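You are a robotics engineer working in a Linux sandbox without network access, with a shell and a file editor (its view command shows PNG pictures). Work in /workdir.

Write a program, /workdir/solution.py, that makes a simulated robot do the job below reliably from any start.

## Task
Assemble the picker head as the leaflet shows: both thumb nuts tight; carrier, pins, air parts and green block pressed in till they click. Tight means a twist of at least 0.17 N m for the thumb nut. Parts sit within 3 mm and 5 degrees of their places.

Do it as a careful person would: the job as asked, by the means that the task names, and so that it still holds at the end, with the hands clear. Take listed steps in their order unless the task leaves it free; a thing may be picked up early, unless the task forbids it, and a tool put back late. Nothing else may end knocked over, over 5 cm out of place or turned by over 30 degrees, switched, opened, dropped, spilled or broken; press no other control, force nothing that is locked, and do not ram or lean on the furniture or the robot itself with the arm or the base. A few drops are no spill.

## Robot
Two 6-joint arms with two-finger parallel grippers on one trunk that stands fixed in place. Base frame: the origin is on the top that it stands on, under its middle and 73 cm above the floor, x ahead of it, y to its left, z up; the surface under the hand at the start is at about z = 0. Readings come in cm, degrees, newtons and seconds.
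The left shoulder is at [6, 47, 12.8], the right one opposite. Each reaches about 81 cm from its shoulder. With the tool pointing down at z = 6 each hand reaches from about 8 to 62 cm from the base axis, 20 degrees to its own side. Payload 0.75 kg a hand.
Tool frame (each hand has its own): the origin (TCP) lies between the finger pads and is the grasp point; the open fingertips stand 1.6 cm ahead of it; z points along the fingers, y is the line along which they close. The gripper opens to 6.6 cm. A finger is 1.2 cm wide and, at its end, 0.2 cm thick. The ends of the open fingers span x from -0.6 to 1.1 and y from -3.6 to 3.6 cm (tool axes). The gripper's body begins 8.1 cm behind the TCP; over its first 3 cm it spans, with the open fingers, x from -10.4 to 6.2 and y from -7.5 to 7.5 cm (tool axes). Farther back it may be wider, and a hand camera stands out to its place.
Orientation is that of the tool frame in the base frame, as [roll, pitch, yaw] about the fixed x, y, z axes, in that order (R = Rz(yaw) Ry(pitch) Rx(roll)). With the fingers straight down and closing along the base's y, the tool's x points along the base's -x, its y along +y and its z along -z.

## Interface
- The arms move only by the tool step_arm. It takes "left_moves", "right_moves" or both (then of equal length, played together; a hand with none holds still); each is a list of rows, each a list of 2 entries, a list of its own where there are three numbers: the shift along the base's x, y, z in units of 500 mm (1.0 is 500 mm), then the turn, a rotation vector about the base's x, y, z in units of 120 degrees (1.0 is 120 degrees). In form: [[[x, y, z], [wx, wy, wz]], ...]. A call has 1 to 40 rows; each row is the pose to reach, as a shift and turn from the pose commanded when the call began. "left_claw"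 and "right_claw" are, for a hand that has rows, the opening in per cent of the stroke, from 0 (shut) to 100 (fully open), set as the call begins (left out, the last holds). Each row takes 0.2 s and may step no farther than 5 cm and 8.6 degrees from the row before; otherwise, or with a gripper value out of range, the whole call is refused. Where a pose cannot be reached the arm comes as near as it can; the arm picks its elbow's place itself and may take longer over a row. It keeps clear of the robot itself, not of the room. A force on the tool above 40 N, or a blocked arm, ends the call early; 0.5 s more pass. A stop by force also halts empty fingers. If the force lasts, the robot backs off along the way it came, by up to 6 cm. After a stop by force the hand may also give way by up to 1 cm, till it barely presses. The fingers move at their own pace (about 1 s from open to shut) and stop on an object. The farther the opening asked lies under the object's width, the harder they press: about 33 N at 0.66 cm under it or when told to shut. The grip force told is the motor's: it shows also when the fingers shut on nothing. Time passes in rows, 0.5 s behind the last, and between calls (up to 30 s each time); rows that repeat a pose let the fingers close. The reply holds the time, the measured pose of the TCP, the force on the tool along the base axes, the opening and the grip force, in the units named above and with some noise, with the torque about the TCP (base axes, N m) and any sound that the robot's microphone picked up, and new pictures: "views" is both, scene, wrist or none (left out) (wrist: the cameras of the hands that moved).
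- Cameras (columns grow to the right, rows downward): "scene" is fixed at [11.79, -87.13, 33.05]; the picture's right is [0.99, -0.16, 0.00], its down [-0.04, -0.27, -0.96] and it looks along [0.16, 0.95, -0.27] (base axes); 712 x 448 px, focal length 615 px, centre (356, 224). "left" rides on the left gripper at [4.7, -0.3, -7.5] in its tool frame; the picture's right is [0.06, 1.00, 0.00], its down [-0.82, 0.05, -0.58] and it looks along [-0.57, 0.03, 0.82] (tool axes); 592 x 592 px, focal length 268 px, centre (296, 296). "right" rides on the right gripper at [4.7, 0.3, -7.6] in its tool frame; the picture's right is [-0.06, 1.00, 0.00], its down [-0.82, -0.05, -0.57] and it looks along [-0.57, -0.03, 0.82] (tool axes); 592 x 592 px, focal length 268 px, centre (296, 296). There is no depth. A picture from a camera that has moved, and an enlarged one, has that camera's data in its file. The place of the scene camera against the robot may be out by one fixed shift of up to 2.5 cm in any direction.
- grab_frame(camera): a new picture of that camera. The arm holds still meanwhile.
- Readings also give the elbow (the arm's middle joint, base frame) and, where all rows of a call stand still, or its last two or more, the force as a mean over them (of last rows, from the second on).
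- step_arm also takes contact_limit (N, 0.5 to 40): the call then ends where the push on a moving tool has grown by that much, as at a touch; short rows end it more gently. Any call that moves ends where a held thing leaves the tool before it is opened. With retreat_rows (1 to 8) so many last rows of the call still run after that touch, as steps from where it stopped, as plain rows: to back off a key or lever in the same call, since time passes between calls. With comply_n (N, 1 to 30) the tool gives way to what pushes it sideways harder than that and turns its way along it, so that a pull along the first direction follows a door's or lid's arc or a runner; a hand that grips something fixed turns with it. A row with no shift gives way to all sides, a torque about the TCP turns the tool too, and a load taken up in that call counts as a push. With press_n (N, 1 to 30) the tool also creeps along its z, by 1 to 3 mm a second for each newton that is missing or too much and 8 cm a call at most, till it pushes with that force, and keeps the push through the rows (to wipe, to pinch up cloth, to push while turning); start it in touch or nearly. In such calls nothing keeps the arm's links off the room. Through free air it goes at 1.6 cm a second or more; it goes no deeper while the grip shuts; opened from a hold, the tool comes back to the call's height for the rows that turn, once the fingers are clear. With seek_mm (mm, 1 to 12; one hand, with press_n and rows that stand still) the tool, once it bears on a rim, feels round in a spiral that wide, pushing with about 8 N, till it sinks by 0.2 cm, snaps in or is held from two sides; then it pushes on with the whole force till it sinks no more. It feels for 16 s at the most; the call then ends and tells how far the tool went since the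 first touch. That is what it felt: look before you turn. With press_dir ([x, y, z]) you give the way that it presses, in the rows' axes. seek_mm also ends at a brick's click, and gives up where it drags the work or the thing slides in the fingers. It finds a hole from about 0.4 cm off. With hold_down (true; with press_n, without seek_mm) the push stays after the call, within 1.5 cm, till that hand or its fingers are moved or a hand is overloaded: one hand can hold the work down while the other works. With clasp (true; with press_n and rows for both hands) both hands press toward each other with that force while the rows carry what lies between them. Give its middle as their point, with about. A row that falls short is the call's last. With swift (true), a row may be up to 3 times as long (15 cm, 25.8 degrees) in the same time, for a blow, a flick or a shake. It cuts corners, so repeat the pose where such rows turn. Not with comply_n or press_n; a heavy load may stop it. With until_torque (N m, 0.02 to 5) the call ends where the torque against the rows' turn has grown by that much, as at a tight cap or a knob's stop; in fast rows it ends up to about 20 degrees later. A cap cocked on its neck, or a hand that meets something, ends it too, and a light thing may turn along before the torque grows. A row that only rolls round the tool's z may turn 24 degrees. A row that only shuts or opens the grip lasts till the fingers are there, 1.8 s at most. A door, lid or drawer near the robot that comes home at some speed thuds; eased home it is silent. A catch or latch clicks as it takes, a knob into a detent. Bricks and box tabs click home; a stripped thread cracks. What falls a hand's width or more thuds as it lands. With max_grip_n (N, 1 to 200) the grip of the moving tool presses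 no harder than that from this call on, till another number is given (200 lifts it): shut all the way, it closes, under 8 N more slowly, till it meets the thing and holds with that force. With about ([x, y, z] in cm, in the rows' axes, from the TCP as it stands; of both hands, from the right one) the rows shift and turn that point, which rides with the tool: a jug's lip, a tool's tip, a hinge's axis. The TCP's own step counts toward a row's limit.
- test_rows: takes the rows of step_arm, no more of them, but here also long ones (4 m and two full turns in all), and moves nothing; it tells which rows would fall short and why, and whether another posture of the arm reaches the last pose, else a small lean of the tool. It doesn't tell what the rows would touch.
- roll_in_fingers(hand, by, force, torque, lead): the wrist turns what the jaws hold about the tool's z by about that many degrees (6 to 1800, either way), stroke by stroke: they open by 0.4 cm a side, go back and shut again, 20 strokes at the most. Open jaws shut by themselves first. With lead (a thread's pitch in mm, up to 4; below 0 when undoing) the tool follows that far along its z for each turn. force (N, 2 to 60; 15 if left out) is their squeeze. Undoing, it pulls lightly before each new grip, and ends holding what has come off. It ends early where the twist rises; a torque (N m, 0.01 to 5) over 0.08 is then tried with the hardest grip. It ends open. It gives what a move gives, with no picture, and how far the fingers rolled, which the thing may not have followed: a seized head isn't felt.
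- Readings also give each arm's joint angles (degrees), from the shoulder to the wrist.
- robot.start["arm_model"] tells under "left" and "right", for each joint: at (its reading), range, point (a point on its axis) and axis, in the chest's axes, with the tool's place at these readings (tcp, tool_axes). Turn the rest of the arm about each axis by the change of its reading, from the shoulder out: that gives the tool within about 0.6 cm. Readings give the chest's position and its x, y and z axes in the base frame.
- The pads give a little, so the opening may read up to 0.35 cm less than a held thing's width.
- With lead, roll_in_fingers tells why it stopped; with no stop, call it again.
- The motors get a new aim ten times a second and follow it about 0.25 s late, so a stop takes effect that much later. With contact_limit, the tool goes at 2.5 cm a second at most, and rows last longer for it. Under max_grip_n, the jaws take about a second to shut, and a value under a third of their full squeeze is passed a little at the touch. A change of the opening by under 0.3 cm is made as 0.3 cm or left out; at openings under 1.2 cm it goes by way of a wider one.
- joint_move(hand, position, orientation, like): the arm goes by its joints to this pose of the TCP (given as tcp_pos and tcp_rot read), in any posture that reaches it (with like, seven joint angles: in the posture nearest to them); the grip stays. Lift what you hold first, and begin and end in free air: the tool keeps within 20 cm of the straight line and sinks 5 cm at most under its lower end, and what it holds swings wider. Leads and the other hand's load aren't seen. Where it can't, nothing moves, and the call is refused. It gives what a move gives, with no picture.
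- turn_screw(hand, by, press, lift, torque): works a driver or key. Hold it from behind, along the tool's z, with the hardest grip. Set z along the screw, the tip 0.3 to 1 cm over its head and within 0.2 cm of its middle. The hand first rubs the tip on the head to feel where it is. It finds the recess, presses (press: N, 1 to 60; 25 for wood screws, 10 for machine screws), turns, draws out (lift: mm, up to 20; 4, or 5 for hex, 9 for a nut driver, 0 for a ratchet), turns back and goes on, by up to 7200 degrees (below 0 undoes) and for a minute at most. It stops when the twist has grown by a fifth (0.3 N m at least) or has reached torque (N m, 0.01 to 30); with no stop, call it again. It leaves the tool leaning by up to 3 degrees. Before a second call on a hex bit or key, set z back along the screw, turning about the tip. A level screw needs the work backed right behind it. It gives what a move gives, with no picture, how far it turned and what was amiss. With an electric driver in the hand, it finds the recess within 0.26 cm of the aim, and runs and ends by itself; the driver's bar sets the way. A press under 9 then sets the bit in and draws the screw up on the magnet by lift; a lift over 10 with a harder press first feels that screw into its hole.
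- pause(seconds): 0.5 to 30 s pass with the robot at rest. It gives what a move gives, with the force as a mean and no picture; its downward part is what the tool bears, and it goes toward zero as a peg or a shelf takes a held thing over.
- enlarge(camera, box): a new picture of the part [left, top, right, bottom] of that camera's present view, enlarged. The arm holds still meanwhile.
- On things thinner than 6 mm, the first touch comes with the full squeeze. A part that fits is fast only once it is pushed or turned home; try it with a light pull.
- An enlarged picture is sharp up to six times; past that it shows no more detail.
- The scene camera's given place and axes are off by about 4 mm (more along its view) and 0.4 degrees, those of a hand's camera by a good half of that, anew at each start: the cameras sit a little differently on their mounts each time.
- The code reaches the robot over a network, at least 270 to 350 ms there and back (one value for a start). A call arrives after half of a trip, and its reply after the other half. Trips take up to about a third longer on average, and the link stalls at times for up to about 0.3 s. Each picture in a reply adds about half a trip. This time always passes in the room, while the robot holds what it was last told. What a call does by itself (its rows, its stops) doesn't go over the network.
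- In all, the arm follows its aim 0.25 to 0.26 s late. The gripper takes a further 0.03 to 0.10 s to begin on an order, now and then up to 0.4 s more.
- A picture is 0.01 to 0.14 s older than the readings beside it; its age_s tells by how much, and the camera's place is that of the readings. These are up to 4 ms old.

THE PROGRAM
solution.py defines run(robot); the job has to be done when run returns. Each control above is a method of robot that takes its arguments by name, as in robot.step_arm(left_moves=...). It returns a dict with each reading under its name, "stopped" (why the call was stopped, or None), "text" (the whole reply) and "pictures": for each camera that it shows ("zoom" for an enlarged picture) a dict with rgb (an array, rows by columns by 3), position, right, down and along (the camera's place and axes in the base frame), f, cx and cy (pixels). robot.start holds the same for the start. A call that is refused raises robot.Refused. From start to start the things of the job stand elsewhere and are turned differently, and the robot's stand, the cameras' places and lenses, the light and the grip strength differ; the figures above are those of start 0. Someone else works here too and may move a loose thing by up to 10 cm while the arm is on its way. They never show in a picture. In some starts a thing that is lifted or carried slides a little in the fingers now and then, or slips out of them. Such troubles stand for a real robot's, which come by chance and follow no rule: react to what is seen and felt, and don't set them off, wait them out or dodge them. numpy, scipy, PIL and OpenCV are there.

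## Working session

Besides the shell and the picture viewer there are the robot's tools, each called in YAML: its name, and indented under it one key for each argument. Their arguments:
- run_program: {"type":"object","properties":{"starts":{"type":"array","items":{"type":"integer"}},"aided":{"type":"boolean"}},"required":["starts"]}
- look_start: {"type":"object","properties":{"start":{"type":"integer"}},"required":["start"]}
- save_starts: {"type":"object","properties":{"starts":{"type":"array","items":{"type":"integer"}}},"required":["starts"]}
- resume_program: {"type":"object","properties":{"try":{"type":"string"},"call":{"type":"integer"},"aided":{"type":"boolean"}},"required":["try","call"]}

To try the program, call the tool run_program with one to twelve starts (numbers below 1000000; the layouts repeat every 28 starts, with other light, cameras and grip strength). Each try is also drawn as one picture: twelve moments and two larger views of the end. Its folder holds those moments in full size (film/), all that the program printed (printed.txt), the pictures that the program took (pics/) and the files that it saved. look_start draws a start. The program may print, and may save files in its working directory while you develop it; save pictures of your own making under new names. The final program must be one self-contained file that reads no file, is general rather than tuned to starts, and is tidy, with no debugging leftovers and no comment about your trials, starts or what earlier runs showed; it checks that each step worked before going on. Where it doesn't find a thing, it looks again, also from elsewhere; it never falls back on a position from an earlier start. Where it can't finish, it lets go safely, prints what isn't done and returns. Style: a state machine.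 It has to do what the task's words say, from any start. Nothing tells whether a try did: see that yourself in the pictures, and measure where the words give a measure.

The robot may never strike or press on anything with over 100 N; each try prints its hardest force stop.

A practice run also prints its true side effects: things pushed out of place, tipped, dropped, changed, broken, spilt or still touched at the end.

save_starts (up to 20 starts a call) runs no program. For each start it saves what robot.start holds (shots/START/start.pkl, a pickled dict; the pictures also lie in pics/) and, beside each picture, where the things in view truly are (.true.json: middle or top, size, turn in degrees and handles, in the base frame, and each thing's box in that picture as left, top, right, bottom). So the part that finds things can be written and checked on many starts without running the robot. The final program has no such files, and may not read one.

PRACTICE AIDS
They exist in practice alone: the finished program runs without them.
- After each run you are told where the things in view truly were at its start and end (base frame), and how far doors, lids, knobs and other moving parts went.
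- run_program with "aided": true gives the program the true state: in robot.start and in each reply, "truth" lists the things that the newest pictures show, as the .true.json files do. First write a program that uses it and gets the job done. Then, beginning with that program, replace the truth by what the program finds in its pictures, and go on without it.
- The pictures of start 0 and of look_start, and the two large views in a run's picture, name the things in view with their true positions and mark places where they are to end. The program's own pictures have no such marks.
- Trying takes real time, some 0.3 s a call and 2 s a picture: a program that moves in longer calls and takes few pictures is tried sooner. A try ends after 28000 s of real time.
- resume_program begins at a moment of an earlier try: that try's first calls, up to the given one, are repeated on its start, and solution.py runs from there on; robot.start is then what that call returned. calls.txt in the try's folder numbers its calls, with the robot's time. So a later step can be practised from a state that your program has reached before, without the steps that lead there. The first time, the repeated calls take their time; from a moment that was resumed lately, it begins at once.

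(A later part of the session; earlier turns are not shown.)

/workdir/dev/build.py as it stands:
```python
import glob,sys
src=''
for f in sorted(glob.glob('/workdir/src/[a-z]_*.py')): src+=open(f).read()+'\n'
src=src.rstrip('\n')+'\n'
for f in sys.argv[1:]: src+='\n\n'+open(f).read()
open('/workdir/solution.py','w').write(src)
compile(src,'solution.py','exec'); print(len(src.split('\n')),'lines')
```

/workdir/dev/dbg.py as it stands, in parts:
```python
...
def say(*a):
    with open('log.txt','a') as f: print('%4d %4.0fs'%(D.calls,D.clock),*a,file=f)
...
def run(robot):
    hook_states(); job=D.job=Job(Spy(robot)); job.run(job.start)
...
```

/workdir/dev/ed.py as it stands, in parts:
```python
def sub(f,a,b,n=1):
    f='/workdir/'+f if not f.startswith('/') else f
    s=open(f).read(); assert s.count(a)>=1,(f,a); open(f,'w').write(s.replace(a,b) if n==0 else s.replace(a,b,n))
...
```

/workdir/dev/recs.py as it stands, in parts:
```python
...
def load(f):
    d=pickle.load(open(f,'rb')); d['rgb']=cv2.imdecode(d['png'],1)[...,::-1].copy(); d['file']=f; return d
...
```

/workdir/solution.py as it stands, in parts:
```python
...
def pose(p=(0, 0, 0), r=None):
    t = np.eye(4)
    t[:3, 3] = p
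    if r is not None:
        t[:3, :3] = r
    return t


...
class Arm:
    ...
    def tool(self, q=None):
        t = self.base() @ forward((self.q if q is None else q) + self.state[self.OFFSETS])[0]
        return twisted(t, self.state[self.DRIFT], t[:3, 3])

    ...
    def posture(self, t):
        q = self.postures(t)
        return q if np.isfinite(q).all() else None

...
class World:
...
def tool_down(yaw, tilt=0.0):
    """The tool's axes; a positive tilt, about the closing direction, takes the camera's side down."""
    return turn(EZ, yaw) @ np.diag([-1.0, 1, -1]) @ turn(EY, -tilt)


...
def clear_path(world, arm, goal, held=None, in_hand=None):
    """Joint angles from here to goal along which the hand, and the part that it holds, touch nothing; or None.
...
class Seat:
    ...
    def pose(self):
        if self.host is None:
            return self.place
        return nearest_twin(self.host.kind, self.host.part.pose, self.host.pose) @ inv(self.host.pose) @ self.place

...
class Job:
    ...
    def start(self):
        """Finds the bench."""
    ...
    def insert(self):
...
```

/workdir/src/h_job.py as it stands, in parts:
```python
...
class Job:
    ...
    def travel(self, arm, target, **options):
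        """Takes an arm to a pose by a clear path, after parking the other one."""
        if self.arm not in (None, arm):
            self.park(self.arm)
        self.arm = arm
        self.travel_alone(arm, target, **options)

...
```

```bash
cd /workdir; cat src/g_plan.py
```

```text
# ----------------------------------------------------------------------------
# Planning: paths, viewpoints, and the grips that take a part to its place.
# ----------------------------------------------------------------------------

HOVER, BACK_OFF = 5.5, 4.5
SIGHT = unit((-0.16, 0, 0.99))


def strain(q):
    """How awkward joint angles are: small in the middle of their range, infinite where there are none."""
    q = np.degrees(q)
    excess = np.stack([(55 - q[..., 2]) / 15, (28 - q[..., 4]) / 12, (q[..., 4] - 110) / 7, (q[..., 1] - 58) / 6,
                       (np.abs(q[..., 3]) - 110) / 30, (np.abs(q[..., 5]) - 150) / 12, (q[..., 2] - 155) / 10])
    return np.nan_to_num((np.maximum(excess, 0) ** 2).sum(0), nan=np.inf)


def tool_down(yaw, tilt=0.0):
    """The tool's axes; a positive tilt, about the closing direction, takes the camera's side down."""
    return turn(EZ, yaw) @ np.diag([-1.0, 1, -1]) @ turn(EY, -tilt)


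def joint_path(arm, stops):
    path = []
    for a, b in zip(stops, stops[1:]):
        count = math.ceil(max(np.abs(b - a).max() / 0.11, norm((arm.tool(a) - arm.tool(b))[:3, 3]) / 3.5, 1e-3))
        path += [a + (b - a) * (k + 1) / count for k in range(count)]
    return path


def raised(arm, tool, height):
    """Joint angles with the tool at this height at least, drawn toward the shoulder where the arm is too short."""
    inward = unit((arm.base() - tool)[:3, 3] * (1, 1, 0))
    for pull in range(20):
        q = arm.posture(shifted(tool, EZ * max(height - tool[2, 3], 0) + inward * pull))
        if q is not None and (q[2] > 0.55 or not pull):
            return [q]
    return []


def clear_path(world, arm, goal, held=None, in_hand=None):
    """Joint angles from here to goal along which the hand, and the part that it holds, touch nothing; or None.

    Away from its ends the path stays high enough to pass over parts that are not where they were seen.
    """
    ends = [arm.tool()[:2, 3], arm.tool(goal)[:2, 3]]
    lowest = np.vstack([FINGERTIP, apply(in_hand, held.kind.points)]) if held else FINGERTIP[None]

    def room(q):
        tool = arm.tool(q)
        points = apply(tool, lowest)
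        if points[:, 2].min() < min(7, 3 * min(norm(tool[:2, 3] - end) for end in ends)):
            return -np.inf
        least = world.hand_room(tool, arm.opening, [held])
        return min(least, world.room(points, 0.8, [held])) if held else least

    enough = min(1.5, room(arm.q) - 0.15, room(goal) - 0.15)
    home = arm.posture(arm.stand @ pose((28, 16 * arm.side, 22), tool_down(-60 * arm.side)))
    for middle in ([], [home]):
        for height in (0, 9.5, 12, 15, 18, 22, 26):
            stops = [arm.q, *raised(arm, arm.tool(), height), *middle, *raised(arm, arm.tool(goal), height), goal]
            path = joint_path(arm, stops)
            halves = [(a + b) / 2 for a, b in zip(path, path[1:])]
            if all(room(q) >= enough for q in path[::-1] + halves):
                return path
    return None


def viewpoints(world, arms, point, distance, avoid=(), slant=15):
    """Arms and tool poses from which the camera sees a point, best first.

    The line of sight leans about slant degrees from upright, and away from the directions in avoid.
    """
    axes = np.array([tool_down(yaw, tilt) for yaw in range(0, 360, 15) for tilt in range(-50, 41, 10)])
    options = []
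    for arm in arms:
        tools = np.tile(np.eye(4), (len(axes), 1, 1))
        tools[:, :3, :3], tools[:, :3, 3] = axes, point - axes @ (arm.mount()[:3, 3] + distance * SIGHT)
        q, sight = arm.postures(tools), axes @ SIGHT
        costs = strain(q) + 0.25 * np.nan_to_num(np.abs(q - arm.q).max(1))
        costs += ((np.degrees(np.arccos(-sight[:, 2])) - slant) / 25) ** 2
        for direction in avoid:
            costs += 2 * ramp(sight @ direction, 0.8, 0.98)
        options += [(cost, arm, tool) for cost, tool in zip(costs, tools) if cost < 8]
    for _, arm, tool in sorted(options, key=lambda option: option[0]):
        eye = apply(tool, arm.mount()[:3, 3])
        blockers = world.bench.solids + list(world.furniture.values())
        blockers += [s for s in world.solids() if norm(s.centre - point) > 2.5]
        if (tool[2, 3] > 7 and world.hand_room(tool, STROKE) > 1.5
                and not any(s.hides((point + 0.3 * EZ)[None], eye, 0.1)[0] for s in blockers if s.gap(point) > 0.3)):
            yield arm, tool


@functools.lru_cache(maxsize=None)
def grips_of(kind):
    """The tool's poses in a part's frame that hold it, one of each set of twins, and the widths held."""
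    grips, widths = [], []
    for closing, width, height, reach in kind.holds:
        for angle in (0, 4, 8, *np.arange(15, 181, 7.5), 38, 41, 49, 52):
            ahead = turn(closing, angle) @ -EZ
            for y in (closing, -closing):
                axes = np.array([cross(y, ahead), y, ahead]).T
                tip = FINGERTIP * (kind is not NUT, 1, 1)
                grip = pose(EZ * (height - kind.height / 2) + reach * ahead - axes @ tip, axes)
                points = apply(grip, hand_points(width)[0])
                if min(s.gap(points).min() for s in kind.shape.solids) > -0.13:
                    grips.append(grip)
                    widths.append(width)
    return np.array(grips), np.array(widths)


def screw_stroke(arm, seat):
    """The tool's poses, 6 degrees apart, along the longest clockwise stroke that the arm can give a nut at its seat."""
    best = (-np.inf, None)
    _, _, height, reach = NUT.holds[0]
    for tilt in (0, -5, 5, -9, 9, -13, 13):
        axes = tool_down(0, tilt)
        grip = pose(EZ * (height - NUT.height / 2) + axes @ EZ * (reach - FINGERTIP[2]), axes)
        tools = np.array([seat @ pose(r=turn(EZ, -yaw)) @ grip for yaw in range(0, 540, 6)])
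        q = arm.postures(lifted(tools, 0.7))
        good = (strain(q[1:]) < 2) & (np.abs(np.diff(q, axis=0)).max(1) < 0.2)
        for first in range(60):
            count = int(np.cumprod(good[first:first + 27]).sum())
            merit = count - 0.3 * abs(tilt) - np.nan_to_num(abs(q[first + count // 2, 5]))
            if count >= 10 and merit > best[0]:
                best = merit, tools[first:first + count + 1]
    if best[1] is None:
        raise Trouble("the arm cannot turn it")
    return best[1]


def steadying_grip(world, arm, host):
    """The tool's pose that holds the carrier by two sides, lying low and coming from the arm's own side."""
    options = []
    for yaw in range(0, 360, 90):
        for lean in (82, 74, 66):
            axes = tool_down(yaw, -lean)
            tip = host.pose[:3, 3] + 0.4 * EZ - 0.3 * unit(axes[:, 2] * (1, 1, 0))
            tool = pose(tip - axes @ FINGERTIP, axes)
            cost = strain(arm.postures([tool, tool @ pose(-BACK_OFF * EZ)])).sum() + arm.side * axes[1, 2] - lean / 50
            if world.hand_room(tool, 5.6, [host]) > 0:
                options.append((cost, tool))
    cost, tool = min(options, key=lambda option: option[0], default=(np.inf, None))
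    if cost > 8:
        raise Trouble("the carrier cannot be steadied")
    return tool


def levelled(kind, t):
    """The pose of a round part, rolled so that its x lies level."""
    if kind.fold or abs(t[2, 2]) > 0.995:
        return t
    x = unit(cross(EZ, t[:3, 2]))
    return pose(t[:3, 3], np.array([x, cross(t[:3, 2], x), t[:3, 2]]).T)


class Leg:
    """One carry: the arm, the tool's poses where it takes the part and leaves it, and the part's pose there."""

    def __init__(self, arm, pick, opening, width, place, end, final):
        self.arm, self.pick, self.opening, self.width = arm, pick, opening, width
        self.place, self.end, self.final = place, end, final


class Planner:
    """Finds the cheapest chain of carries from where a part lies to its seat, setting it down on the way if need be.

    A station is a pose of the part: 0 is where it lies, 1 its seat, the others are free spots. An option is a grip by
    one arm at one station; options with the same key hold the part alike. Room is checked only for chosen options.
    """

    def __init__(self, world, part, seat, set_down_cost, banned=()):
        self.world, self.part, self.seat, self.banned = world, part, seat, banned
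        self.set_down_cost = set_down_cost
        self.grips, self.widths = grips_of(part.kind)
        self.stations, self.tools = [], np.zeros((0, 4, 4))
        self.station, self.key, self.cost = np.zeros(0, int), np.zeros(0, int), np.zeros(0)
        self.openings = {}
        self._add([levelled(part.kind, part.pose)], HOVER, 42)
        self._add([lifted(seat.pose, seat.drop)], seat.entry - seat.drop + 1.0, 3)
        at_seat = self.station == 1
        tilt = np.degrees(np.arccos(np.clip(-self.tools[at_seat, 2, 2], -1, 1)))
        self.cost[at_seat] += (tilt / seat.tilt) ** 2

    def _add(self, poses, hover, skew_limit):
        """Adds stations that differ from the first one by a shift and a turn about the upright."""
        tools = poses[0] @ self.part.kind.twins()[:, None] @ self.grips
        grips = np.broadcast_to(np.arange(len(self.grips)), tools.shape[:2])
        usable = (tools[..., 2, 2] < -0.45) & (np.abs(tools[..., 2, 1]) < math.sin(math.radians(skew_limit)))
        tools, grips = tools[usable], grips[usable]
        points, wanted = hand_points(3.0)
        usable = (tools[:, 2, :3] @ points.T + tools[:, 2, 3:] - wanted).min(1) > -0.35
        tools, grips = tools[usable], grips[usable]
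        costs = (np.arccos(np.clip(-tools[:, 2, 2], -1, 1)) / 1.0) ** 2 + (tools[:, 2, 1] / 0.35) ** 2
        tools = (np.array(poses) @ inv(poses[0]))[:, None] @ tools
        stations = len(self.stations) + np.arange(len(poses))
        self.stations += poses
        for arm in self.world.free_arms():
            over = arm.postures(lifted(tools, hover))
            total = costs + 0.5 * (strain(arm.postures(tools)) + strain(over))
            if not stations[0]:
                total += 0.2 * np.minimum(np.nan_to_num(np.abs(over - arm.q).max(-1)), 1)
            rows, columns = np.nonzero(total < 9)
            self.tools = np.r_[self.tools, tools[rows, columns]]
            self.station = np.r_[self.station, stations[rows]]
            self.key = np.r_[self.key, 2 * grips[columns] + self.world.arms.index(arm)]
            self.cost = np.r_[self.cost, total[rows, columns]]

    def _add_spots(self):
        kind, world = self.part.kind, self.world
        ring = np.vstack([circle(r, 12) for r in np.arange(0.5, kind.radius + 1, 0.7)])
        spots = []
        for x in (-13.0, -10.0, -21.0, -25.0):
            for y in np.arange(-27.0, 28, 3):
                floors = world.floor(ring + (x, y))
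                room = world.room(np.c_[ring + (x, y), floors + 1.2], 0, [self.part], 6)
                if np.ptp(floors) < 0.1 and room > 1.1:
                    near = min([norm(s.bounds.mean(0)[:2] - (x, y)) - s.radius for s in world.solids([self.part])] + [8])
                    spots.append((near + 2 * (floors[0] > 0), np.array([x, y, floors[0]])))
        chosen = []
        for _, spot in sorted(spots, key=lambda s: -s[0]):
            if len(chosen) < 8 and all(norm(spot - other) > 6.5 for other in chosen):
                chosen.append(spot)
        for up in kind.rests:
            axes = swing(up, EZ)
            height = -(kind.corners @ axes[2]).min()
            poses = [pose(spot + EZ * height, turn(EZ, yaw) @ axes) for spot in chosen for yaw in kind.yaws(up, 20)]
            if poses:
                self._add(poses, HOVER, 3)

    def _check(self, option):
        """Adds to an option's cost what its lack of room is worth, and chooses how wide the fingers open there."""
        tool, station, arm = self.tools[option], self.station[option], self.world.arms[self.key[option] % 2]
        width, choices = self.widths[self.key[option] // 2], []
        for margin, cost in ((0.7, 0),) if station == 1 else ((1.5, 0), (0.8, 0.5)):
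            opening = min(width + margin, STROKE)
            room = self.world.hand_room(tool, opening, [self.part])
            choices.append((cost + (max(0.12 - room, 0) / 0.15) ** 2 if room > -0.5 else np.inf, opening))
        cost, self.openings[option] = min(choices)
        for hand, other in self.banned:
            cost += 4 * (hand == arm.hand and norm(twist_between(tool, other) * (0.5, 0.5, 0.5, 4, 4, 4)) < 1)
        self.cost[option] += cost

    def _cheapest(self):
        """The cost and the options of the cheapest chain."""
        def least(index, values, size):
            table = np.full(size, np.inf)
            np.minimum.at(table, index, values)
            return table

        taking = [np.where(self.station == 0, self.cost, np.inf)]
        leaving = []
        for _ in range(4 if len(self.stations) > 2 else 1):
            leaving.append(self.cost + least(self.key, taking[-1], 2 * len(self.grips))[self.key])
            lying = least(self.station, leaving[-1], len(self.stations))[self.station]
            taking.append(np.where(self.station > 1, lying + self.set_down_cost + self.cost, np.inf))
        totals = [np.where(self.station == 1, costs, np.inf).min(initial=np.inf) for costs in leaving]
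        chain, station = [], 1
        if np.isfinite(min(totals)):
            for leg in range(int(np.argmin(totals)), -1, -1):
                leave = np.where(self.station == station, leaving[leg], np.inf).argmin()
                take = np.where(self.key == self.key[leave], taking[leg], np.inf).argmin()
                chain, station = [take, leave] + chain, self.station[take]
        return min(totals), chain

    def _solve(self):
        while True:
            total, chain = self._cheapest()
            unchecked = [option for option in chain if option not in self.openings]
            if not unchecked:
                return total, chain
            for option in set(unchecked):
                self._check(option)

    def first_leg(self):
        total, chain = self._solve()
        if total > self.set_down_cost + 1:
            self._add_spots()
            total, chain = self._solve()
        if not chain:
            return None
        take, leave = chain[:2]
        self.total, self.chain = total, chain
        return Leg(self.world.arms[self.key[take] % 2], self.tools[take], self.openings[take],
                   self.widths[self.key[take] // 2], self.tools[leave], self.stations[self.station[leave]],
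                   len(chain) == 2)
```

```bash
cd /workdir; cat src/h_job.py
```

```text
# ----------------------------------------------------------------------------
# The job, as a state machine.
# ----------------------------------------------------------------------------

PITCH, NUT_OPENING = 0.1, 3.4


class Seat:
    """Where a part belongs: its foot's place on the bench, or on the part in another seat, its host.

    entry: how far over its seat the part first meets a hole or stud; drop: how far over it the part is let go;
    tilt: a lean of the tool (degrees) that makes mounting it awkward; fastening: None, "click" or "screw".
    """

    def __init__(self, kind, x, y, foot, entry, drop=0.0, tilt=45, fastening=None, host=None):
        self.kind, self.place, self.host = kind, pose((x, y, foot + kind.height / 2)), host
        self.entry, self.drop, self.tilt, self.fastening = entry, drop, tilt, fastening
        self.part = None

    @property
    def pose(self):
        if self.host is None:
            return self.place
        return nearest_twin(self.host.kind, self.host.part.pose, self.host.pose) @ inv(self.host.pose) @ self.place

    def mouth(self):
        return self.pose[:3, 3] + EZ * (self.entry - self.kind.height / 2)

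    def miss(self, t):
        """How far a part at pose t is from this seat, as a twist."""
        return twist_between(nearest_twin(self.kind, self.pose, t), t)


def leaflet_seats():
    """The seats, in the leaflet's order."""
    seats = [Seat(SILENCER, PORT[0], -PORT[1], FLANGE_TOP - 0.92, 0.92, fastening="click"),
             Seat(FITTING, *PORT, FLANGE_TOP - 0.92, 0.92, fastening="click"),
             Seat(TERMINAL, POCKET[0], -POCKET[1], FLANGE_TOP - 0.9, 0.9, fastening="click"),
             Seat(READER, *POCKET, FLANGE_TOP - 1.2, 1.2),
             Seat(INSULATOR, 0, 0, FLANGE_TOP, 7.5, 0.5, 25),
             Seat(CYLINDER, 0, 0, 3.4, 6.7, 0, 25),
             Seat(SPRING, 0, 0, 4.2, 3.8, 3.1),
             Seat(PISTON, 0, 0, 6.4, 1.6),
             Seat(END_PLATE, 0, 0, 8.0, 3.8, 0.4, 25)]
    seats += [Seat(NUT, 0, side * STUD_Y, 8.8, 1.3, 0.6, 12, "screw") for side in (-1, 1)]
    seats.append(Seat(CARRIER, 0, 0, 10.95, 0.85, 0, 25, "click"))
    return seats + [Seat(PIN, x * PIN_SPACING, y * PIN_SPACING, 12.38, 0.88, 0, 40, "click", seats[-1])
                    for x, y in ((1, 1), (-1, 1), (1, -1), (-1, -1))]


class Job:
    """Each state is a method that returns the next state."""

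    def __init__(self, robot):
        self.world = World(robot)
        self.seats = leaflet_seats()
        self.seat = self.part = self.leg = self.arm = self.in_hand = None
        self.banned, self.set_downs, self.looks = [], 0, 0

    def run(self, state):
        while state:
            state = state()

    # Moves that the states share

    def travel(self, arm, target, **options):
        """Takes an arm to a pose by a clear path, after parking the other one."""
        if self.arm not in (None, arm):
            self.park(self.arm)
        self.arm = arm
        self.travel_alone(arm, target, **options)

    def travel_alone(self, arm, target, **options):
        goal = arm.posture(target)
        held = self.part if self.in_hand is not None else None
        path = None if goal is None else clear_path(self.world, arm, goal, held, self.in_hand)
        if path is None:
            raise Trouble("no clear path")
        reply = arm.follow(path, **options)
        if reply["stopped"]:
            raise Trouble(reply["stopped"])

    def park(self, arm):
        self.travel_alone(arm, arm.stand @ pose((26, 47 * arm.side, 22), tool_down(0)))

    def go_and_see(self, point, distance, arms=None, avoid=(), slant=15):
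        """Takes a camera to where it sees a point. Gives its arm."""
        for arm, tool in itertools.islice(viewpoints(self.world, arms or self.world.free_arms(), point, distance,
                                                     avoid, slant), 8):
            if clear_path(self.world, arm, arm.posture(tool)):
                self.travel(arm, tool)
                return arm
        raise Trouble("there is no view of it")

    # States

    def start(self):
        """Finds the bench."""
        left, right = self.world.arms
        self.park(left)
        for yaws in ((-6, 0, 6), range(0, 360, 6)):
            for x, y, yaw in ((28, -6, 20), (34, -2, 20), (26, -14, 45), (22, -2, 0)):
                self.travel(right, pose((x, y, 27), tool_down(yaw, -10)))
                if self.world.find_bench(right, yaws):
                    return self.calibrate
        raise Trouble("the flange is not to be seen")

    def calibrate(self):
        """Shows each camera its own fingers and the bench."""
        for arm in self.world.arms[::-1]:
            point = np.array([-6, 8 * arm.side, 1])
            for distance, opening in ((24, 2.0), (20, STROKE)):
                self.go_and_see(point, distance, [arm], [arm.camera()[:3, :3] @ SIGHT])
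                arm.grip(opening)
                self.world.calibrate_mount(arm)
                self.world.look(arm, point)
        return self.survey

    def choose(self):
        """Takes up the next seat that is empty, and the part for it."""
        self.seat = next((seat for seat in self.seats if seat.part is None), None)
        if self.seat is None:
            return self.finish
        self.part = next(p for p in self.world.parts if p.kind is self.seat.kind and not p.mounted)
        self.banned, self.set_downs, self.looks = [], 0, 0
        return self.steady if self.seat.host else self.plan

    def steady(self):
        """The hand that is farther from the pin holds the carrier, which would tip on its rod under the push."""
        world, host = self.world, self.seat.host
        arm = max(world.arms, key=lambda each: norm(each.base()[:3, 3] - self.part.pose[:3, 3]))
        if world.helper is not arm:
            self.free_helper()
            self.travel(arm, steadying_grip(world, arm, host.part) @ pose(-BACK_OFF * EZ))
            arm.grip(6.2)
            self.refit(host.part, world.look(arm, host.part.pose[:3, 3], 8))
            tool = steadying_grip(world, arm, host.part)
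            arm.settle(tool @ pose(-2.5 * EZ), 0.2, 0.2)
            arm.settle(tool, 0.12, 0.15)
            arm.grip(0, 3)
            world.helper, self.arm = arm, None
        self.level(host)
        return self.plan

    def level(self, seat):
        """Turns the carrier level and square with the hand that holds it."""
        world, part, arm = self.world, seat.part, self.world.helper
        world.helper_solids = []
        for _ in range(4):
            self.refit(part, world.look(arm, part.pose[:3, 3], 8))
            miss = seat.miss(part.pose) * (1, 1, 0, 1, 1, 1)
            if norm(miss[:3]) < 0.15 and math.degrees(norm(miss[3:])) < 1.5:
                break
            before = arm.tool()
            arm.slide(twisted(before, -miss, part.pose[:3, 3]))
            part.put(arm.tool() @ inv(before) @ part.pose)
        world.helper_solids = hand_solids(arm.tool(), arm.opening)

    def free_helper(self):
        world, arm = self.world, self.world.helper
        if arm:
            world.helper, world.helper_solids = None, []
            arm.grip(6.0, 2)
            arm.slide(arm.tool() @ pose(-BACK_OFF * EZ))
            self.park(arm)

    def plan(self):
        self.leg = Planner(self.world, self.part, self.seat, 2.0 + self.set_downs, self.banned).first_leg()
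        if self.leg is None:
            raise Trouble("no grip takes it to its seat")
        if self.looks and self.arm is self.leg.arm:
            change = twist_between(self.arm.tool(), lifted(self.leg.pick, HOVER))
            if (norm(change[:3]) < 2.5 and norm(change[3:]) < 0.35) or self.looks > 3:
                return self.grasp
        return self.approach

    def approach(self):
        """Hovers over the part and looks at it closely."""
        part, arm, kind = self.part, self.leg.arm, self.part.kind
        self.travel(arm, lifted(self.leg.pick, HOVER))
        views = self.world.look(arm, part.pose[:3, 3], 2 * kind.radius + 4)
        part.views = part.views[-1:] + views[-1:]
        score, t = recognise(self.world, kind, part.views, part.pose[:3, 3], 1.5, [part.pose], [part])
        part.put(t)
        self.looks += 1
        return self.plan

    def grasp(self):
        leg, arm, kind = self.leg, self.leg.arm, self.part.kind
        arm.grip(leg.opening)
        self.arm.settle(lifted(leg.pick, 2.0), 0.15, 0.5)
        self.arm.settle(lifted(leg.pick, 0.7), 0.15, 0.3, 2)
        self.arm.settle(leg.pick, 0.15, 0.12, 3)
        arm.grip(0, 3)
        if abs(arm.opening - leg.width + 0.1) > 0.4:
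            raise Trouble("the fingers missed it")
        self.in_hand = self.squeezed(kind, inv(arm.tool()) @ self.part.pose)
        arm.weight = kind.weight
        self.arm.rise(4)
        return self.carry

    @staticmethod
    def squeezed(kind, t):
        """A part's pose in the tool's frame once the pads have squared and centred it."""
        closing = unit(cross(t[:3, 2], cross(EY, t[:3, 2])))
        if kind.fold:
            closing = max((sign * t[:3, axis] for axis in (0, 1) for sign in (1, -1)), key=lambda v: v[1])
        grip = t[:3, 3] + t[:3, 2] * ((FINGERTIP / 2 - t[:3, 3]) @ t[:3, 2])
        return twisted(t, np.r_[0, -grip[1], 0, rotvec(swing(closing, EY))], grip)

    def tool_for(self, end, height=0.0):
        """The tool's pose that holds the part this far over a pose."""
        return lifted(nearest_twin(self.part.kind, end, self.leg.place @ self.in_hand), height) @ inv(self.in_hand)

    def carry(self):
        arm, seat = self.arm, self.seat
        if not self.leg.final:
            self.travel(arm, lifted(self.leg.place, 3))
            return self.set_down
        over = self.tool_for(seat.pose, seat.entry + 1.2)
        stage = raised(arm, over, over[2, 3] + 1.6)
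        self.travel(arm, arm.tool(stage[0]) if stage else over)
        self.look_at_held(seat.mouth())
        return self.align

    def look_at_held(self, point):
        arm, part = self.arm, self.part
        part.put(arm.tool() @ self.in_hand)
        middle = (point + part.pose[:3, 3]) / 2
        views = self.world.look(arm, middle, 2 * part.kind.radius + 4)
        score, self.in_hand = fit_held(arm, part.kind, self.in_hand, views[-1:], self.world.solids([part]))
        part.put(arm.tool() @ self.in_hand)
        if self.leg.final and self.seat.host:
            self.refit(self.seat.host.part, views)
        return score

    def refit(self, part, views):
        """Corrects the pose of the carrier, which sways and tips on its rod."""
        blockers = self.world.solids([part])
        per_cm = views[-1].f / norm(views[-1].pose[:3, 3] - part.pose[:3, 3])
        blur = np.maximum(np.array([0.2, 0.14, 0.09, 0.06, 0.04, 0.03]) * per_cm, 1.3)
        fit = max((fit_shape(part.kind.shape, part.pose, views[-1:], spread((0.2, 0.2, 0.05), 4), blockers, blur[first:])
                   for first in (0, 3)), key=lambda f: f.score)
        if fit.score > 0.4:
            part.put(fit.pose)
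        return fit

    def set_down(self):
        arm, kind, leg = self.arm, self.part.kind, self.leg
        self.look_at_held(leg.end[:3, 3])
        planned = leg.place @ self.in_hand
        up = max((sign * up for up in kind.rests for sign in ((1,) if abs(up[2]) > 0.9 else (1, -1))),
                 key=lambda v: planned[2, :3] @ v)
        if not kind.fold and abs(leg.end[2, 2]) < 0.5:
            up = unit(planned[2, :3] * (1, 1, 0))
        end = self.world.lowered(kind, pose(leg.end[:3, 3], swing(planned[:3, :3] @ up, EZ) @ planned[:3, :3]))
        target = end @ inv(self.in_hand)
        self.arm.settle(lifted(target, 0.8), 0.3, 0.3, 2)
        self.arm.settle(lifted(target, -0.05), 0.3, 0.1, 2)
        self.let_go()
        self.set_downs, self.looks = self.set_downs + 1, 0
        return self.plan

    def let_go(self):
        arm, part = self.arm, self.part
        part.put(self.seat.pose if self.in_hand is None else arm.tool() @ self.in_hand)
        part.views, self.in_hand, arm.weight = [], None, 0.0
        arm.relax()
        arm.grip(min(self.leg.width + 0.7, STROKE), 2)
        self.arm.rise(HOVER)

    def align(self):
        seat = self.seat
        for _ in range(3):
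            self.arm.settle(self.tool_for(seat.pose, seat.entry + 0.8), 0.2, 0.3, 2)
            before = self.tool_for(seat.pose)
            self.look_at_held(seat.mouth())
            change = twist_between(before, self.tool_for(seat.pose))
            if norm(change[:3]) < 0.15 and norm(change[3:]) < 0.03:
                break
        return self.insert

    def miss(self):
        """How far the held part is from its seat, as a twist."""
        return self.seat.miss(self.arm.tool() @ self.in_hand)

    def insert(self):
        seat = self.seat
        self.arm.settle(self.tool_for(seat.pose, seat.entry + 0.35), 0.08, 0.2, 5)
        self.arm.slide(self.tool_for(seat.pose, seat.entry - 0.5), 0.4, free=False)
        if seat.fastening == "click":
            return self.press
        self.arm.slide(self.tool_for(seat.pose, seat.drop - 0.1), 0.6, free=False)
        return self.screw if seat.fastening == "screw" else self.release

    def screw(self):
        """Runs the nut down stroke by stroke, till its twist rises."""
        arm, seat = self.arm, self.seat
        self.in_hand = None
        arm.grip(NUT_OPENING)
        stroke, height = screw_stroke(arm, seat.pose), seat.drop
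        for _ in range(int(9 * 360 / (6 * len(stroke)))):
            self.regrip_nut(lifted(stroke, height))
            sunk = height - PITCH * np.arange(len(stroke)) * 6 / 360
            reply = arm.follow(arm.postures(lifted(stroke, sunk))[1:], free=False, until_torque=0.12)
            height = max(sunk[-1], 0.1)
            if (reply["stopped"] or arm.twist() > 0.17) and self.tighten(lifted(stroke, 0.1)):
                return self.release
        raise Trouble("it does not get tight")

    def regrip_nut(self, stroke):
        """Opens, turns back to the start of the stroke and shuts on the nut."""
        arm = self.arm
        arm.grip(NUT_OPENING)
        path = arm.postures(stroke)
        arm.follow(path[np.abs(path - arm.q).max(1).argmin()::-1])
        self.arm.settle(stroke[0], 0.13, 0.25, 3)
        arm.grip(0)

    def tighten(self, stroke):
        """Turns the nut on in small steps. Tells whether its twist has come well over what is asked."""
        arm, twists = self.arm, [0, 0]
        self.regrip_nut(stroke)
        for step in range(1, 15):
            q = arm.posture(blend(stroke[0], stroke[10], step / 15))
            arm.play([arm.aim_for(q, np.r_[np.zeros(5), 1])] * 2)
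            twists.append(arm.twist())
            if np.mean(twists[-2:]) > 0.3 or (step > 3 and twists[-1] < 0.12) or arm.opening < 2.1:
                break
        return np.mean(sorted(twists)[-2:]) > 0.25

    def press(self):
        over = self.tool_for(self.seat.pose) if self.seat.kind in (CARRIER, PIN) else None
        for force in range(4, 40, 4):
            reply = self.arm.push(self.seat.pose[:3, 3], force, over)
            if reply["stopped"] or "heard" in reply["text"] or self.arm.force[2] > 32:
                break
        self.arm.relax()
        return self.release

    def release(self):
        self.let_go()
        return self.verify

    def verify(self):
        part, seat = self.part, self.seat
        views = self.world.look(self.arm, seat.pose[:3, 3], 2 * part.kind.radius + 3)
        score, t = fit_seated(self.world, part, seat, views[-1:])
        part.put(t if part.kind is CARRIER else nearest_twin(part.kind, seat.pose, part.pose))
        part.mounted, seat.part = True, part
        return self.choose

    def finish(self):
        if self.world.helper:
            self.level(self.seats[-1].host)
        self.free_helper()
        return None


def run(robot):
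    job = Job(robot)
    job.run(job.start)
```

```bash
cd /workdir; cat dev/dbg.py dev/x4.py dev/x8.py dev/h1.py dev/tools.py dev/go.sh dev/lg.sh dev/ed.py dev/sheet.py dev/leaf.py; ls shots runs
```

```text
import pickle,os,time,io,sys
np.set_printoptions(precision=2,suppress=True,linewidth=170)
NAMES={'air fitting':FITTING,'air silencer':SILENCER,'terminal block':TERMINAL,'code reader':READER,'insulating plate':INSULATOR,'cylinder block':CYLINDER,'return spring':SPRING,'brass piston':PISTON,'end plate':END_PLATE,'thumb nut':NUT,'pin carrier':CARRIER,'gripper pin':PIN}
class D: last={}; n=0; calls=0; clock=0; job=None; truth={}; verbose=True
def snap(view,items,tag,gamma=0.7):
    im=(255*(view.rgb/255.)**gamma).astype(np.uint8)
    cols=[(255,0,255),(0,255,255),(255,255,0),(255,60,60)]
    for k,(sh,t) in enumerate(items):
        for u,v in outline_of(sh,t,view,(),300)[1]:
            cv2.circle(im,(int(round(u*8)),int(round(v*8))),7,cols[k%4],-1,cv2.LINE_8,3)
    cv2.putText(im,'%d %s'%(D.calls,tag),(3,18),0,0.65,(255,0,255),2,cv2.LINE_AA)
    os.makedirs('dbg',exist_ok=True)
    cv2.imwrite('dbg/%04d_%03d_%s.jpg'%(D.calls,D.n,tag.split()[0]),im[...,::-1],[1,88]); D.n+=1
def deg(t): return np.r_[t[:3],np.degrees(t[3:])]
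def say(*a):
    with open('log.txt','a') as f: print('%4d %4.0fs'%(D.calls,D.clock),*a,file=f)
def desc(t): return '%s z%s x%s'%(t[:3,3],t[:3,2],t[:3,0])
class Spy:
    def __init__(s,robot): s._r=robot; s.start=robot.start; s.Refused=robot.Refused
    def __getattr__(s,name):
        def f(**k):
            r=getattr(s._r,name)(**k); D.calls+=1; D.clock=r.get('clock',D.clock); D.last=r
            for t in r.get('truth') or []: D.truth.setdefault(t['name'],[]).append((D.calls,t))
            extra=[l for l in r['text'].split('\n') if not l.startswith(('left','right','chest','clock','truth','picture','stops so far')) and l.strip()]
            if r['stopped'] or (extra and name not in('grab_frame','enlarge')): say('   !',name,r['stopped'],'|',' / '.join(extra)[:400])
            return r
        return f
def _slim(v):
    d=dict(v.__dict__); d['_maps']={}; d.pop('smooth'); d['rgb']=cv2.imencode('.png',d['rgb'])[1]; return d
def _fat(v,d):
    v.__dict__.update(d); v.rgb=cv2.imdecode(d['rgb'],1); v.smooth=cv2.GaussianBlur(v.rgb.astype(np.float32),(0,0),0.7)
CLASSES={c.__name__:c for c in list(globals().values()) if isinstance(c,type) and c.__module__==View.__module__}
def _make(name): return CLASSES[name].__new__(CLASSES[name])
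class Pk(pickle.Pickler):
    def persistent_id(s,o):
        if isinstance(o,Kind): return ('kind',o.name)
        if isinstance(o,Spy): return ('robot',)
        if o is _make: return ('make',)
        if o is _fat: return ('fat',)
        if isinstance(o,Shape): return ('shape',[k for k,v in D.job.world.__dict__.items() if v is o][0])
    def reducer_override(s,o):
        if type(o).__name__ in CLASSES and type(o) is CLASSES[type(o).__name__]:
            if isinstance(o,View): return _make,('View',),_slim(o),None,None,_fat
            return _make,(type(o).__name__,),o.__dict__
        return NotImplemented
def load_job(path,robot=None):
    class Up(pickle.Unpickler):
        def persistent_load(s,p):
            if p[0]=='kind': return [k for k in NAMES.values() if k.name==p[1]][0]
            if p[0]=='shape': return globals()[p[1]+'_shape']()
            return {'robot':robot,'make':_make,'fat':_fat}[p[0]]
    job,state,D.calls=Up(open(path,'rb')).load(); D.job=job
    job.world.__dict__.setdefault('helper',None); job.world.__dict__.setdefault('helper_solids',[])
    for a in job.world.arms:
        a.__dict__.setdefault('weight',0.0)
        if int(path.split('runs/')[1][:3])<31: q=a.angles_at(a.aim,a.q); a.aim=a.commanded(q,0*q); a.aim_doubt=3
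    return job,state
def save_job(job,state):
    os.makedirs('st',exist_ok=True); D.job=job
    Pk(open('st/%04d_%s.pkl'%(D.calls,state),'wb'),4).dump((job,state,D.calls))
def wrap(owner,name,after):
    f=getattr(owner,name) if not isinstance(owner,dict) else owner[name]
    def g(*a,**k):
        t=time.process_time(); r=f(*a,**k); after(r,time.process_time()-t,*a,**k); return r
    if isinstance(owner,dict): owner[name]=g
    else: setattr(owner,name,g)
def _rec(r,dt,world,kind,views,point,*a,**k):
    say('  recognise',kind.name,'%.2f'%r[0],desc(r[1]) if r[1] is not None else None,'cpu %.1f'%dt)
    if r[1] is not None: snap(views[-1],[(kind.shape,r[1])],'rec %.2f'%r[0])
def _held(r,dt,arm,kind,in_hand,views,*a):
    say('  held %.2f change'%r[0],deg(twist_between(in_hand,r[1])),'cpu %.1f'%dt)
    snap(views[-1],[(kind.shape,arm.tool()@r[1]),(D.job.world.bench,np.eye(4))],'held %.2f'%r[0])
def _leg(r,dt,p):
    if r: say('  leg',p.part.kind.name,r.arm.hand,'cost %.1f legs %d'%(p.total,len(p.chain)//2),'pick',desc(r.pick),'open %.1f'%r.opening,'place',desc(r.place),'costs',p.cost[p.chain],'cpu %.1f'%dt)
def _slide(r,dt,arm,target,*a,**k):
    if D.verbose: say('   slide',arm.hand[0],target[:3,3],'err',deg(twist_between(target,arm.tool())),'F',arm.force.round(),true_of(D.job) if D.job.part else '')
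def _grip(r,dt,arm,*a,**k): say('   grip %.2f -> %.2f'%(a[0],arm.opening),r[arm.hand+'_gripper_force'])
_loc=World.localise
def _localise(s,arm,views,centre,*a):
    t=arm.tool(); f=_loc(s,arm,views,centre,*a)
    say('   localise %.2f n %d corr'%(f.score,f.count),deg(twist_between(t,arm.tool())))
    if f.score<0.5: snap(views[0],[(s.bench,np.eye(4))],'loc %.2f'%f.score)
    return f
World.localise=_localise
def _seated(r,dt,world,part,seat,views):
    say('  seated %.2f miss'%r[0],deg(seat.miss(r[1])),'cpu %.1f'%dt); snap(views[-1],[(part.kind.shape,r[1])],'seated %.2f'%r[0])
wrap(globals(),'fit_seated',_seated); wrap(Job,'refit',lambda r,dt,job,p,v:(say('    host %.2f'%r.score,deg(job.seats[11].miss(p.pose)),truth('pin carrier',D.off)),snap(v[-1],[(p.kind.shape,r.pose)],'host %.2f'%r.score)))
wrap(globals(),'recognise',_rec); wrap(globals(),'fit_held',_held); wrap(Planner,'first_leg',_leg); wrap(Arm,'slide',_slide); wrap(Arm,'grip',_grip)
STATES=[]
def _hook(name):
    f=getattr(Job,name)
    def g(s):
        say(name.upper(),s.seat.kind.name if s.seat else '')
        if name in SAVE: save_job(s,name)
        return f(s)
    g.__name__=name; setattr(Job,name,g)
SAVE=('survey','choose','grasp','align','insert','carry','set_down','secure','verify','finish','search','screw','press')
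def hook_states():
    for n in ('start','calibrate','survey','choose','steady','plan','approach','grasp','carry','set_down','align','insert','secure','press','screw','release','verify','search','recover','finish'):
        if getattr(Job,n,None): _hook(n)
def resume(robot,path):
    job,state=load_job(path,Spy(robot)); hook_states()
    for a in job.world.arms:
        old=a.reading; a.take(robot.start)
        if norm(twist_between(old,a.reading)*(1,1,1,20,20,20))>1: a.aim,a.aim_doubt=a.reading,10
    return job,getattr(job,state)
def run(robot):
    hook_states(); job=D.job=Job(Spy(robot)); job.run(job.start)
def truth(name,off=(32.5,9,0),near=None):
    ts=[t for t in D.last.get('truth') or [] if name in t['name']]
    return [((np.array(t['centre'])-off).round(1),t.get('tilt'),t.get('yaw')) for t in ts]
def true_of(job):
    n=[k for k,v in NAMES.items() if v is job.part.kind][0]; c=job.part.pose[:3,3] if job.in_hand is None else (job.arm.tool()@job.in_hand)[:3,3]
    ts=sorted(truth(n,D.off),key=lambda t:norm(t[0]-c))
    return ('TRUE-est %s tilt %s yaw %s'%(ts[0][0]-c,ts[0][1],ts[0][2])) if ts else ''
D.off=(32.5,9,0)
def _push(r,dt,arm,*a,**k): say('   push',a[1:],'miss',deg(D.job.miss()),'F',arm.force.round(1),true_of(D.job),truth('pin carrier',D.off))
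wrap(Arm,'push',_push); wrap(Arm,'twist',lambda r,dt,arm: say('   twist %.2f'%r,'q6 %.0f'%np.degrees(arm.q[5]),arm.tool()[:3,3],'F',arm.force.round(),arm.opening,true_of(D.job)))
wrap(Job,'look_at_held',lambda r,dt,job,*a: say('     miss',deg(job.miss()),true_of(job)))
wrap(Job,'verify',lambda r,dt,job,*a: say('     verify',true_of(job)))
def stack():
    return ' | '.join('%s %s t%s y%s'%(t['name'].split()[-1],np.array(t['centre'])-D.off,t['tilt'],t['yaw']) for t in D.last.get('truth') or [] if t['name'] in ('pin carrier','brass piston','thumb nut','end plate','gripper pin') and norm((np.array(t['centre'])-D.off)[:2])<7)
def survey(self):
    w=self.world
    for t in self.truth0:
        if t['name'] in NAMES:
            k=NAMES[t['name']]; w.parts.append(Part(k,w.arms[0].stand@pose(t['centre'],turn(EZ,t['yaw']+90*(k.radius>5))@turn(EX,t['tilt']))))
            w.parts[-1].pose[:3,3]=np.array(t['centre'])-(32.5,9,0); w.parts[-1].put(w.parts[-1].pose)
    w.furniture['leaflet']=w.leaflet.solids[0].moved(pose((14.15,6.8,0),turn(EZ,-5.5)))
    for p in w.parts:
        if p.kind in (SILENCER,FITTING,TERMINAL,READER):
            arm,tool=next(viewpoints(w,w.arms[1:],p.pose[:3,3],17)); self.travel(arm,tool)
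            p.views=w.look(arm,p.pose[:3,3],9)[-1:]
            p.put(recognise(w,p.kind,p.views,p.pose[:3,3],1.0,but=[p])[1])
    return self.choose
Job.survey=survey
def run(robot):
    hook_states(); job=D.job=Job(Spy(robot)); job.truth0=robot.start['truth']
    job.run(job.start)
_choose=Job.choose
def choose(self):
    r=_choose(self)
    return None if self.seat.kind is TERMINAL else r
Job.choose=choose
def survey(self):
    w=self.world; views=[]
    pts=[(x,y) for k,y in enumerate((24,8,-10,-28)) for x in (6,-8,-22)[::1 if k%2 else -1]]
    for x,y in pts:
        p=np.array([x,y,1.0])
        try: arm=self.go_and_see(p,24)
        except Trouble as e: say(e,x,y); continue
        v=w.look(arm,p)[0]; views.append((p,arm.hand,v))
    D.job=self
    Pk(open('survey.pkl','wb'),4).dump((self,(views,self.truth0,D.truth),D.calls))
    return None
Job.survey=survey
_fb=World.find_bench
def fb(s,arm,yaws):
    t=time.process_time(); r=_fb(s,arm,yaws); say('find_bench',r,arm.stand[:3,3],heading_of(arm.stand),time.process_time()-t); return r
World.find_bench=fb
def run(robot):
    hook_states(); job=D.job=Job(Spy(robot)); job.truth0=robot.start['truth']
    job.run(job.start)
import sys,pickle; sys.path.insert(0,'/workdir/dev')
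import subprocess; subprocess.run('python dev/build.py dev/dbg.py',shell=True)
exec(open('/workdir/solution.py').read())
class R: start=pickle.load(open('shots/1/start.pkl','rb'))
w=World(R)
for X,Y in ((32.5,9),(32.5,4),(37.5,-1),(42.5,9),(42.5,-6),(32.5,-6)):
    print(X,Y)
    for arm in w.arms[:1]:
        arm.stand=pose((-X,-Y,0))
        for yaw in (0,90,180,270):
            for sg in (-1,1):
                out=[]
                for lean in (45,55,65,75,85):
                    axes=tool_down(yaw,sg*lean); t=pose(np.array([0,0,12.5])-axes@FINGERTIP,axes)
                    q=arm.postures(t); q2=arm.postures(t@pose((0,0,-5)))
                    out.append('%.1f/%.1f'%(strain(q),strain(q2)))
                    if lean==65: qq=np.degrees(q).round()
                if any('inf' not in o for o in out): print('  ',arm.hand,'z',axes[:,2].round(1),'cam up' if sg<0 else 'cam dn',out,qq)
import sys,glob,os
sys.path.insert(0,'/workdir/dev')
for f in sorted(glob.glob('/workdir/src/[a-z]_*.py')): exec(compile(open(f).read(),f,'exec'))
from recs import *
import json
np.set_printoptions(precision=3,suppress=True,linewidth=170)
def cam(f):
    c=json.load(open(f.replace('.png','.json'))); c['rgb']=cv2.imread(f)[...,::-1].copy(); return c
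def draw(view,items,scale=1,blockers=(),gamma=0.7,crop=None):
    im=(255*(view.rgb/255.)**gamma).astype(np.uint8)
    if scale!=1: im=cv2.resize(im,None,fx=scale,fy=scale,interpolation=cv2.INTER_CUBIC)
    cols=[(255,0,255),(0,255,255),(255,255,0),(255,60,60)]
    for k,(sh,t) in enumerate(items):
        px=outline_of(sh,t,view,blockers,1500)[1]
        for u,v in (px+0.5)*scale-0.5:
            im[min(int(round(v)),im.shape[0]-1),min(int(round(u)),im.shape[1]-1)]=cols[k%4]
            if scale>1 or 1: cv2.circle(im,(int(round(u*8)),int(round(v*8))),5,cols[k%4],-1,cv2.LINE_8,3)
    return im
#!/bin/bash
# usage: go.sh snapshot stop-expression [extra file]
cd /workdir; f=$(ls runs/$1); echo "SNAP='/workdir/$f'; STOP=lambda job,state: $2" > dev/_cfg.py
python dev/build.py dev/dbg.py dev/_cfg.py dev/x5.py $3
#!/bin/bash
# usage: lg.sh [from-call] [grep -v pattern] [dir]
d=${3:-$(ls -d /workdir/runs/* | tail -1)}
awk -v c=${1:-0} '$1>=c' $d/log.txt | grep -v -E "${2:-xxxx}" | sed -E 's/ +/ /g; s/\[ /[/g; s/ \]/]/g' | cut -c1-220
def sub(f,a,b,n=1):
    f='/workdir/'+f if not f.startswith('/') else f
    s=open(f).read(); assert s.count(a)>=1,(f,a); open(f,'w').write(s.replace(a,b) if n==0 else s.replace(a,b,n))
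def between(f,a,b,new):
    f='/workdir/'+f
    s=open(f).read(); i=s.index(a); j=s.index(b,i+1) if b else len(s); open(f,'w').write(s[:i]+new+s[j:])
import sys,glob,cv2
sys.path.insert(0,'/workdir/dev')
from recs import tile
fs=[]
cols=int(sys.argv[1]); size=int(sys.argv[2])
for a in sys.argv[3:]: fs+=sorted(glob.glob(a))
tile([cv2.imread(f)[...,::-1] for f in fs],'/workdir/pics/a.png',cols,size)
print(len(fs))
from tools import *
XY={}
for ks,xy in (((0,2,5,12),(37.5,-1)),((1,3,8,9,14),(32.5,9)),((4,),(37.5,4)),((6,7),(32.5,4)),((10,15),(42.5,9)),((11,),(42.5,4)),((13,16,17),(42.5,-6))):
    for k in ks: XY[k]=xy
if __name__=='__main__':
  ims=[]
  for k in (1,2,3,4,5,7,8,9,10,11,13,14,15,16,17):
    st=pickle.load(open(f'shots/{k}/start.pkl','rb')); v=View(st['pictures']['scene']); v.pose=shifted(v.pose,(-XY[k][0],-XY[k][1],0))
    b=bench_shape(); s,t=match_on_level(b,np.eye(4),[v],4,0.,grain=0.2); v.pose=inv(t)@v.pose
    gx,gy=np.meshgrid(np.arange(45,-45,-0.25),np.arange(50,-58,-0.25),indexing='ij')
    im=np.uint8(v.sample(v.project(np.stack([gx,gy,0*gx],-1)))); im=np.uint8(255*(im/255)**0.7)
    for x in (10,15,20,30): cv2.line(im,(0,(45-x)*4),(20,(45-x)*4),(255,0,0),1)
    for x in (13,): cv2.line(im,(0,(45-x)*4),(999,(45-x)*4),(255,0,0),1)
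    for y in (-18,18): cv2.line(im,((50-y)*4,0),((50-y)*4,130),(255,0,0),1)
    ims.append(im)
  tile(ims,'pics/a.png',4,labels=(1,2,3,4,5,7,8,9,10,11,13,14,15,16,17))
runs:
002_start0
004_start1
005_start1
005_start8
006_start7
007_start1
007_start13
007_start2
008_start1
009_start1
010_start1
010_start2
011_start1
012_start1
012_start2
013_start1
014_start1
015_start1
016_start1
017_start1
018_start1
019_start1
020_start1
021_start1
022_start1
023_start1
023_start11
024_start1
025_start1
026_start1
027_start1
028_start1
029_start1
030_start1
031_start1
032_start1
033_start1
034_start1
035_start1
036_start1
037_start1
038_start1
039_start0
039_start11
039_start13
039_start14
039_start3
039_start5
039_start7
039_start8
039_start9

shots:
0
1
10
11
12
13
14
15
16
17
2
3
4
5
6
7
8
9
```

```bash
cd /workdir; cat > dev/h3.py <<'E'
import sys,pickle; sys.path.insert(0,'/workdir/dev')
import subprocess; subprocess.run('python dev/build.py dev/dbg.py',shell=True)
exec(open('/workdir/solution.py').read())
for k in (0,1,13):
  class R: start=pickle.load(open(f'shots/{k}/start.pkl','rb'))
  w=World(R); l,r=w.arms
  print(k,l.tool()[:3,3],r.tool()[:3,3])
  g=l.posture(pose((26,47,22),tool_down(0))); print('park',g, len(clear_path(w,l,g) or []))
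  for x,y,yaw in ((28,-6,20),(34,-2,20),(26,-14,45),(22,-2,0),(28,-8,20)):
    for tilt in (-10,0,10):
      g=r.posture(pose((x,y,27),tool_down(yaw,tilt))); print(x,y,yaw,tilt,None if g is None else (np.degrees(g).round(),len(clear_path(w,r,g) or [])))
E
python dev/h3.py 2>&1 | head -60; cat runs/039_start0/printed.txt | tail -20; cat runs/039_start0/log.txt
```

```text
2129 lines
0 [34.22  9.25 22.34] [ 30.31 -18.38  25.48]
park [ 0.   -0.53  2.09  0.    1.58  0.  ] 14
28 -6 20 -10 None
28 -6 20 0 (array([ 62.,  25.,  47.,   0., 108.,  42.]), 8)
28 -6 20 10 (array([65., 18., 58., -7., 97., 44.]), 6)
34 -2 20 -10 None
34 -2 20 0 None
34 -2 20 10 None
26 -14 45 -10 (array([ 58.,  13.,  65.,   2., 111.,  13.]), 8)
26 -14 45 0 (array([59.,  6., 75.,  0., 99., 14.]), 8)
26 -14 45 10 (array([60., -1., 84., -3., 88., 15.]), 8)
22 -2 0 -10 (array([ 67.,  34.,  32.,  10., 118.,  71.]), 10)
22 -2 0 0 (array([ 70.,  29.,  40.,   0., 111.,  70.]), 9)
22 -2 0 10 (array([ 74.,  25.,  47., -10., 105.,  72.]), 8)
28 -8 20 -10 (array([ 58.,  28.,  43.,   7., 117.,  41.]), 8)
28 -8 20 0 (array([ 61.,  20.,  54.,   0., 106.,  41.]), 7)
28 -8 20 10 (array([64., 14., 65., -7., 94., 43.]), 6)
1 [34.49 23.72 26.23] [34.32 -8.65 22.33]
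park [ 0.   -0.53  2.09  0.    1.58  0.  ] 10
28 -6 20 -10 None
28 -6 20 0 (array([ 62.,  25.,  47.,   0., 108.,  42.]), 5)
28 -6 20 10 (array([65., 18., 58., -7., 97., 44.]), 5)
34 -2 20 -10 None
34 -2 20 0 None
34 -2 20 10 None
26 -14 45 -10 (array([ 58.,  13.,  65.,   2., 111.,  13.]), 9)
26 -14 45 0 (array([59.,  6., 75.,  0., 99., 14.]), 9)
26 -14 45 10 (array([60., -1., 84., -3., 88., 15.]), 9)
22 -2 0 -10 (array([ 67.,  34.,  32.,  10., 118.,  71.]), 7)
22 -2 0 0 (array([ 70.,  29.,  40.,   0., 111.,  70.]), 7)
22 -2 0 10 (array([ 74.,  25.,  47., -10., 105.,  72.]), 7)
28 -8 20 -10 (array([ 58.,  28.,  43.,   7., 117.,  41.]), 5)
28 -8 20 0 (array([ 61.,  20.,  54.,   0., 106.,  41.]), 5)
28 -8 20 10 (array([64., 14., 65., -7., 94., 43.]), 5)
13 [28.17  7.08 27.99] [ 29.7  -19.32  28.5 ]
park [ 0.   -0.53  2.09  0.    1.58  0.  ] 14
28 -6 20 -10 None
28 -6 20 0 (array([ 62.,  25.,  47.,   0., 108.,  42.]), 7)
28 -6 20 10 (array([65., 18., 58., -7., 97., 44.]), 6)
34 -2 20 -10 None
34 -2 20 0 None
34 -2 20 10 None
26 -14 45 -10 (array([ 58.,  13.,  65.,   2., 111.,  13.]), 8)
26 -14 45 0 (array([59.,  6., 75.,  0., 99., 14.]), 8)
26 -14 45 10 (array([60., -1., 84., -3., 88., 15.]), 8)
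22 -2 0 -10 (array([ 67.,  34.,  32.,  10., 118.,  71.]), 9)
22 -2 0 0 (array([ 70.,  29.,  40.,   0., 111.,  70.]), 8)
22 -2 0 10 (array([ 74.,  25.,  47., -10., 105.,  72.]), 8)
28 -8 20 -10 (array([ 58.,  28.,  43.,   7., 117.,  41.]), 8)
28 -8 20 0 (array([ 61.,  20.,  54.,   0., 106.,  41.]), 6)
28 -8 20 10 (array([64., 14., 65., -7., 94., 43.]), 6)
  File "<frozen runpy>", line 203, in _run_module_as_main
  File "<frozen runpy>", line 88, in _run_code
  File "solution.py", line 2149, in run
    job.run(job.start)
    ~~~~~~~^^^^^^^^^^^
  File "solution.py", line 1704, in run
    state = state()
  File "solution.py", line 2101, in g
    return f(s)
  File "solution.py", line 1745, in start
    self.travel(right, pose((x, y, 27), tool_down(yaw, -10)))
    ~~~~~~~~~~~^^^^^^^^^^^^^^^^^^^^^^^^^^^^^^^^^^^^^^^^^^^^^^
  File "solution.py", line 1713, in travel
    self.travel_alone(arm, target, **options)
    ~~~~~~~~~~~~~~~~~^^^^^^^^^^^^^^^^^^^^^^^^
  File "solution.py", line 1720, in travel_alone
    raise Trouble("no clear path")
<run_path>.Trouble: no clear path
   0    0s START 
```

```bash
cd /workdir; python - <<'E'
import sys; sys.path.insert(0,'dev')
from ed import *
sub('src/h_job.py','''((28, -6, 20), (34, -2, 20), (26, -14, 45), (22, -2, 0)):
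                self.travel(right, pose((x, y, 27), tool_down(yaw, -10)))''','''((28, -8, 20), (26, -14, 45), (24, -5, 0), (32, -10, 30)):
                self.travel(right, pose((x, y, 26), tool_down(yaw)))''')
sub('dev/dbg.py',"say('   push',a[1:],","say('   push',a[1],")
E
python dev/build.py dev/dbg.py dev/x8.py
```

```text
2150 lines
```

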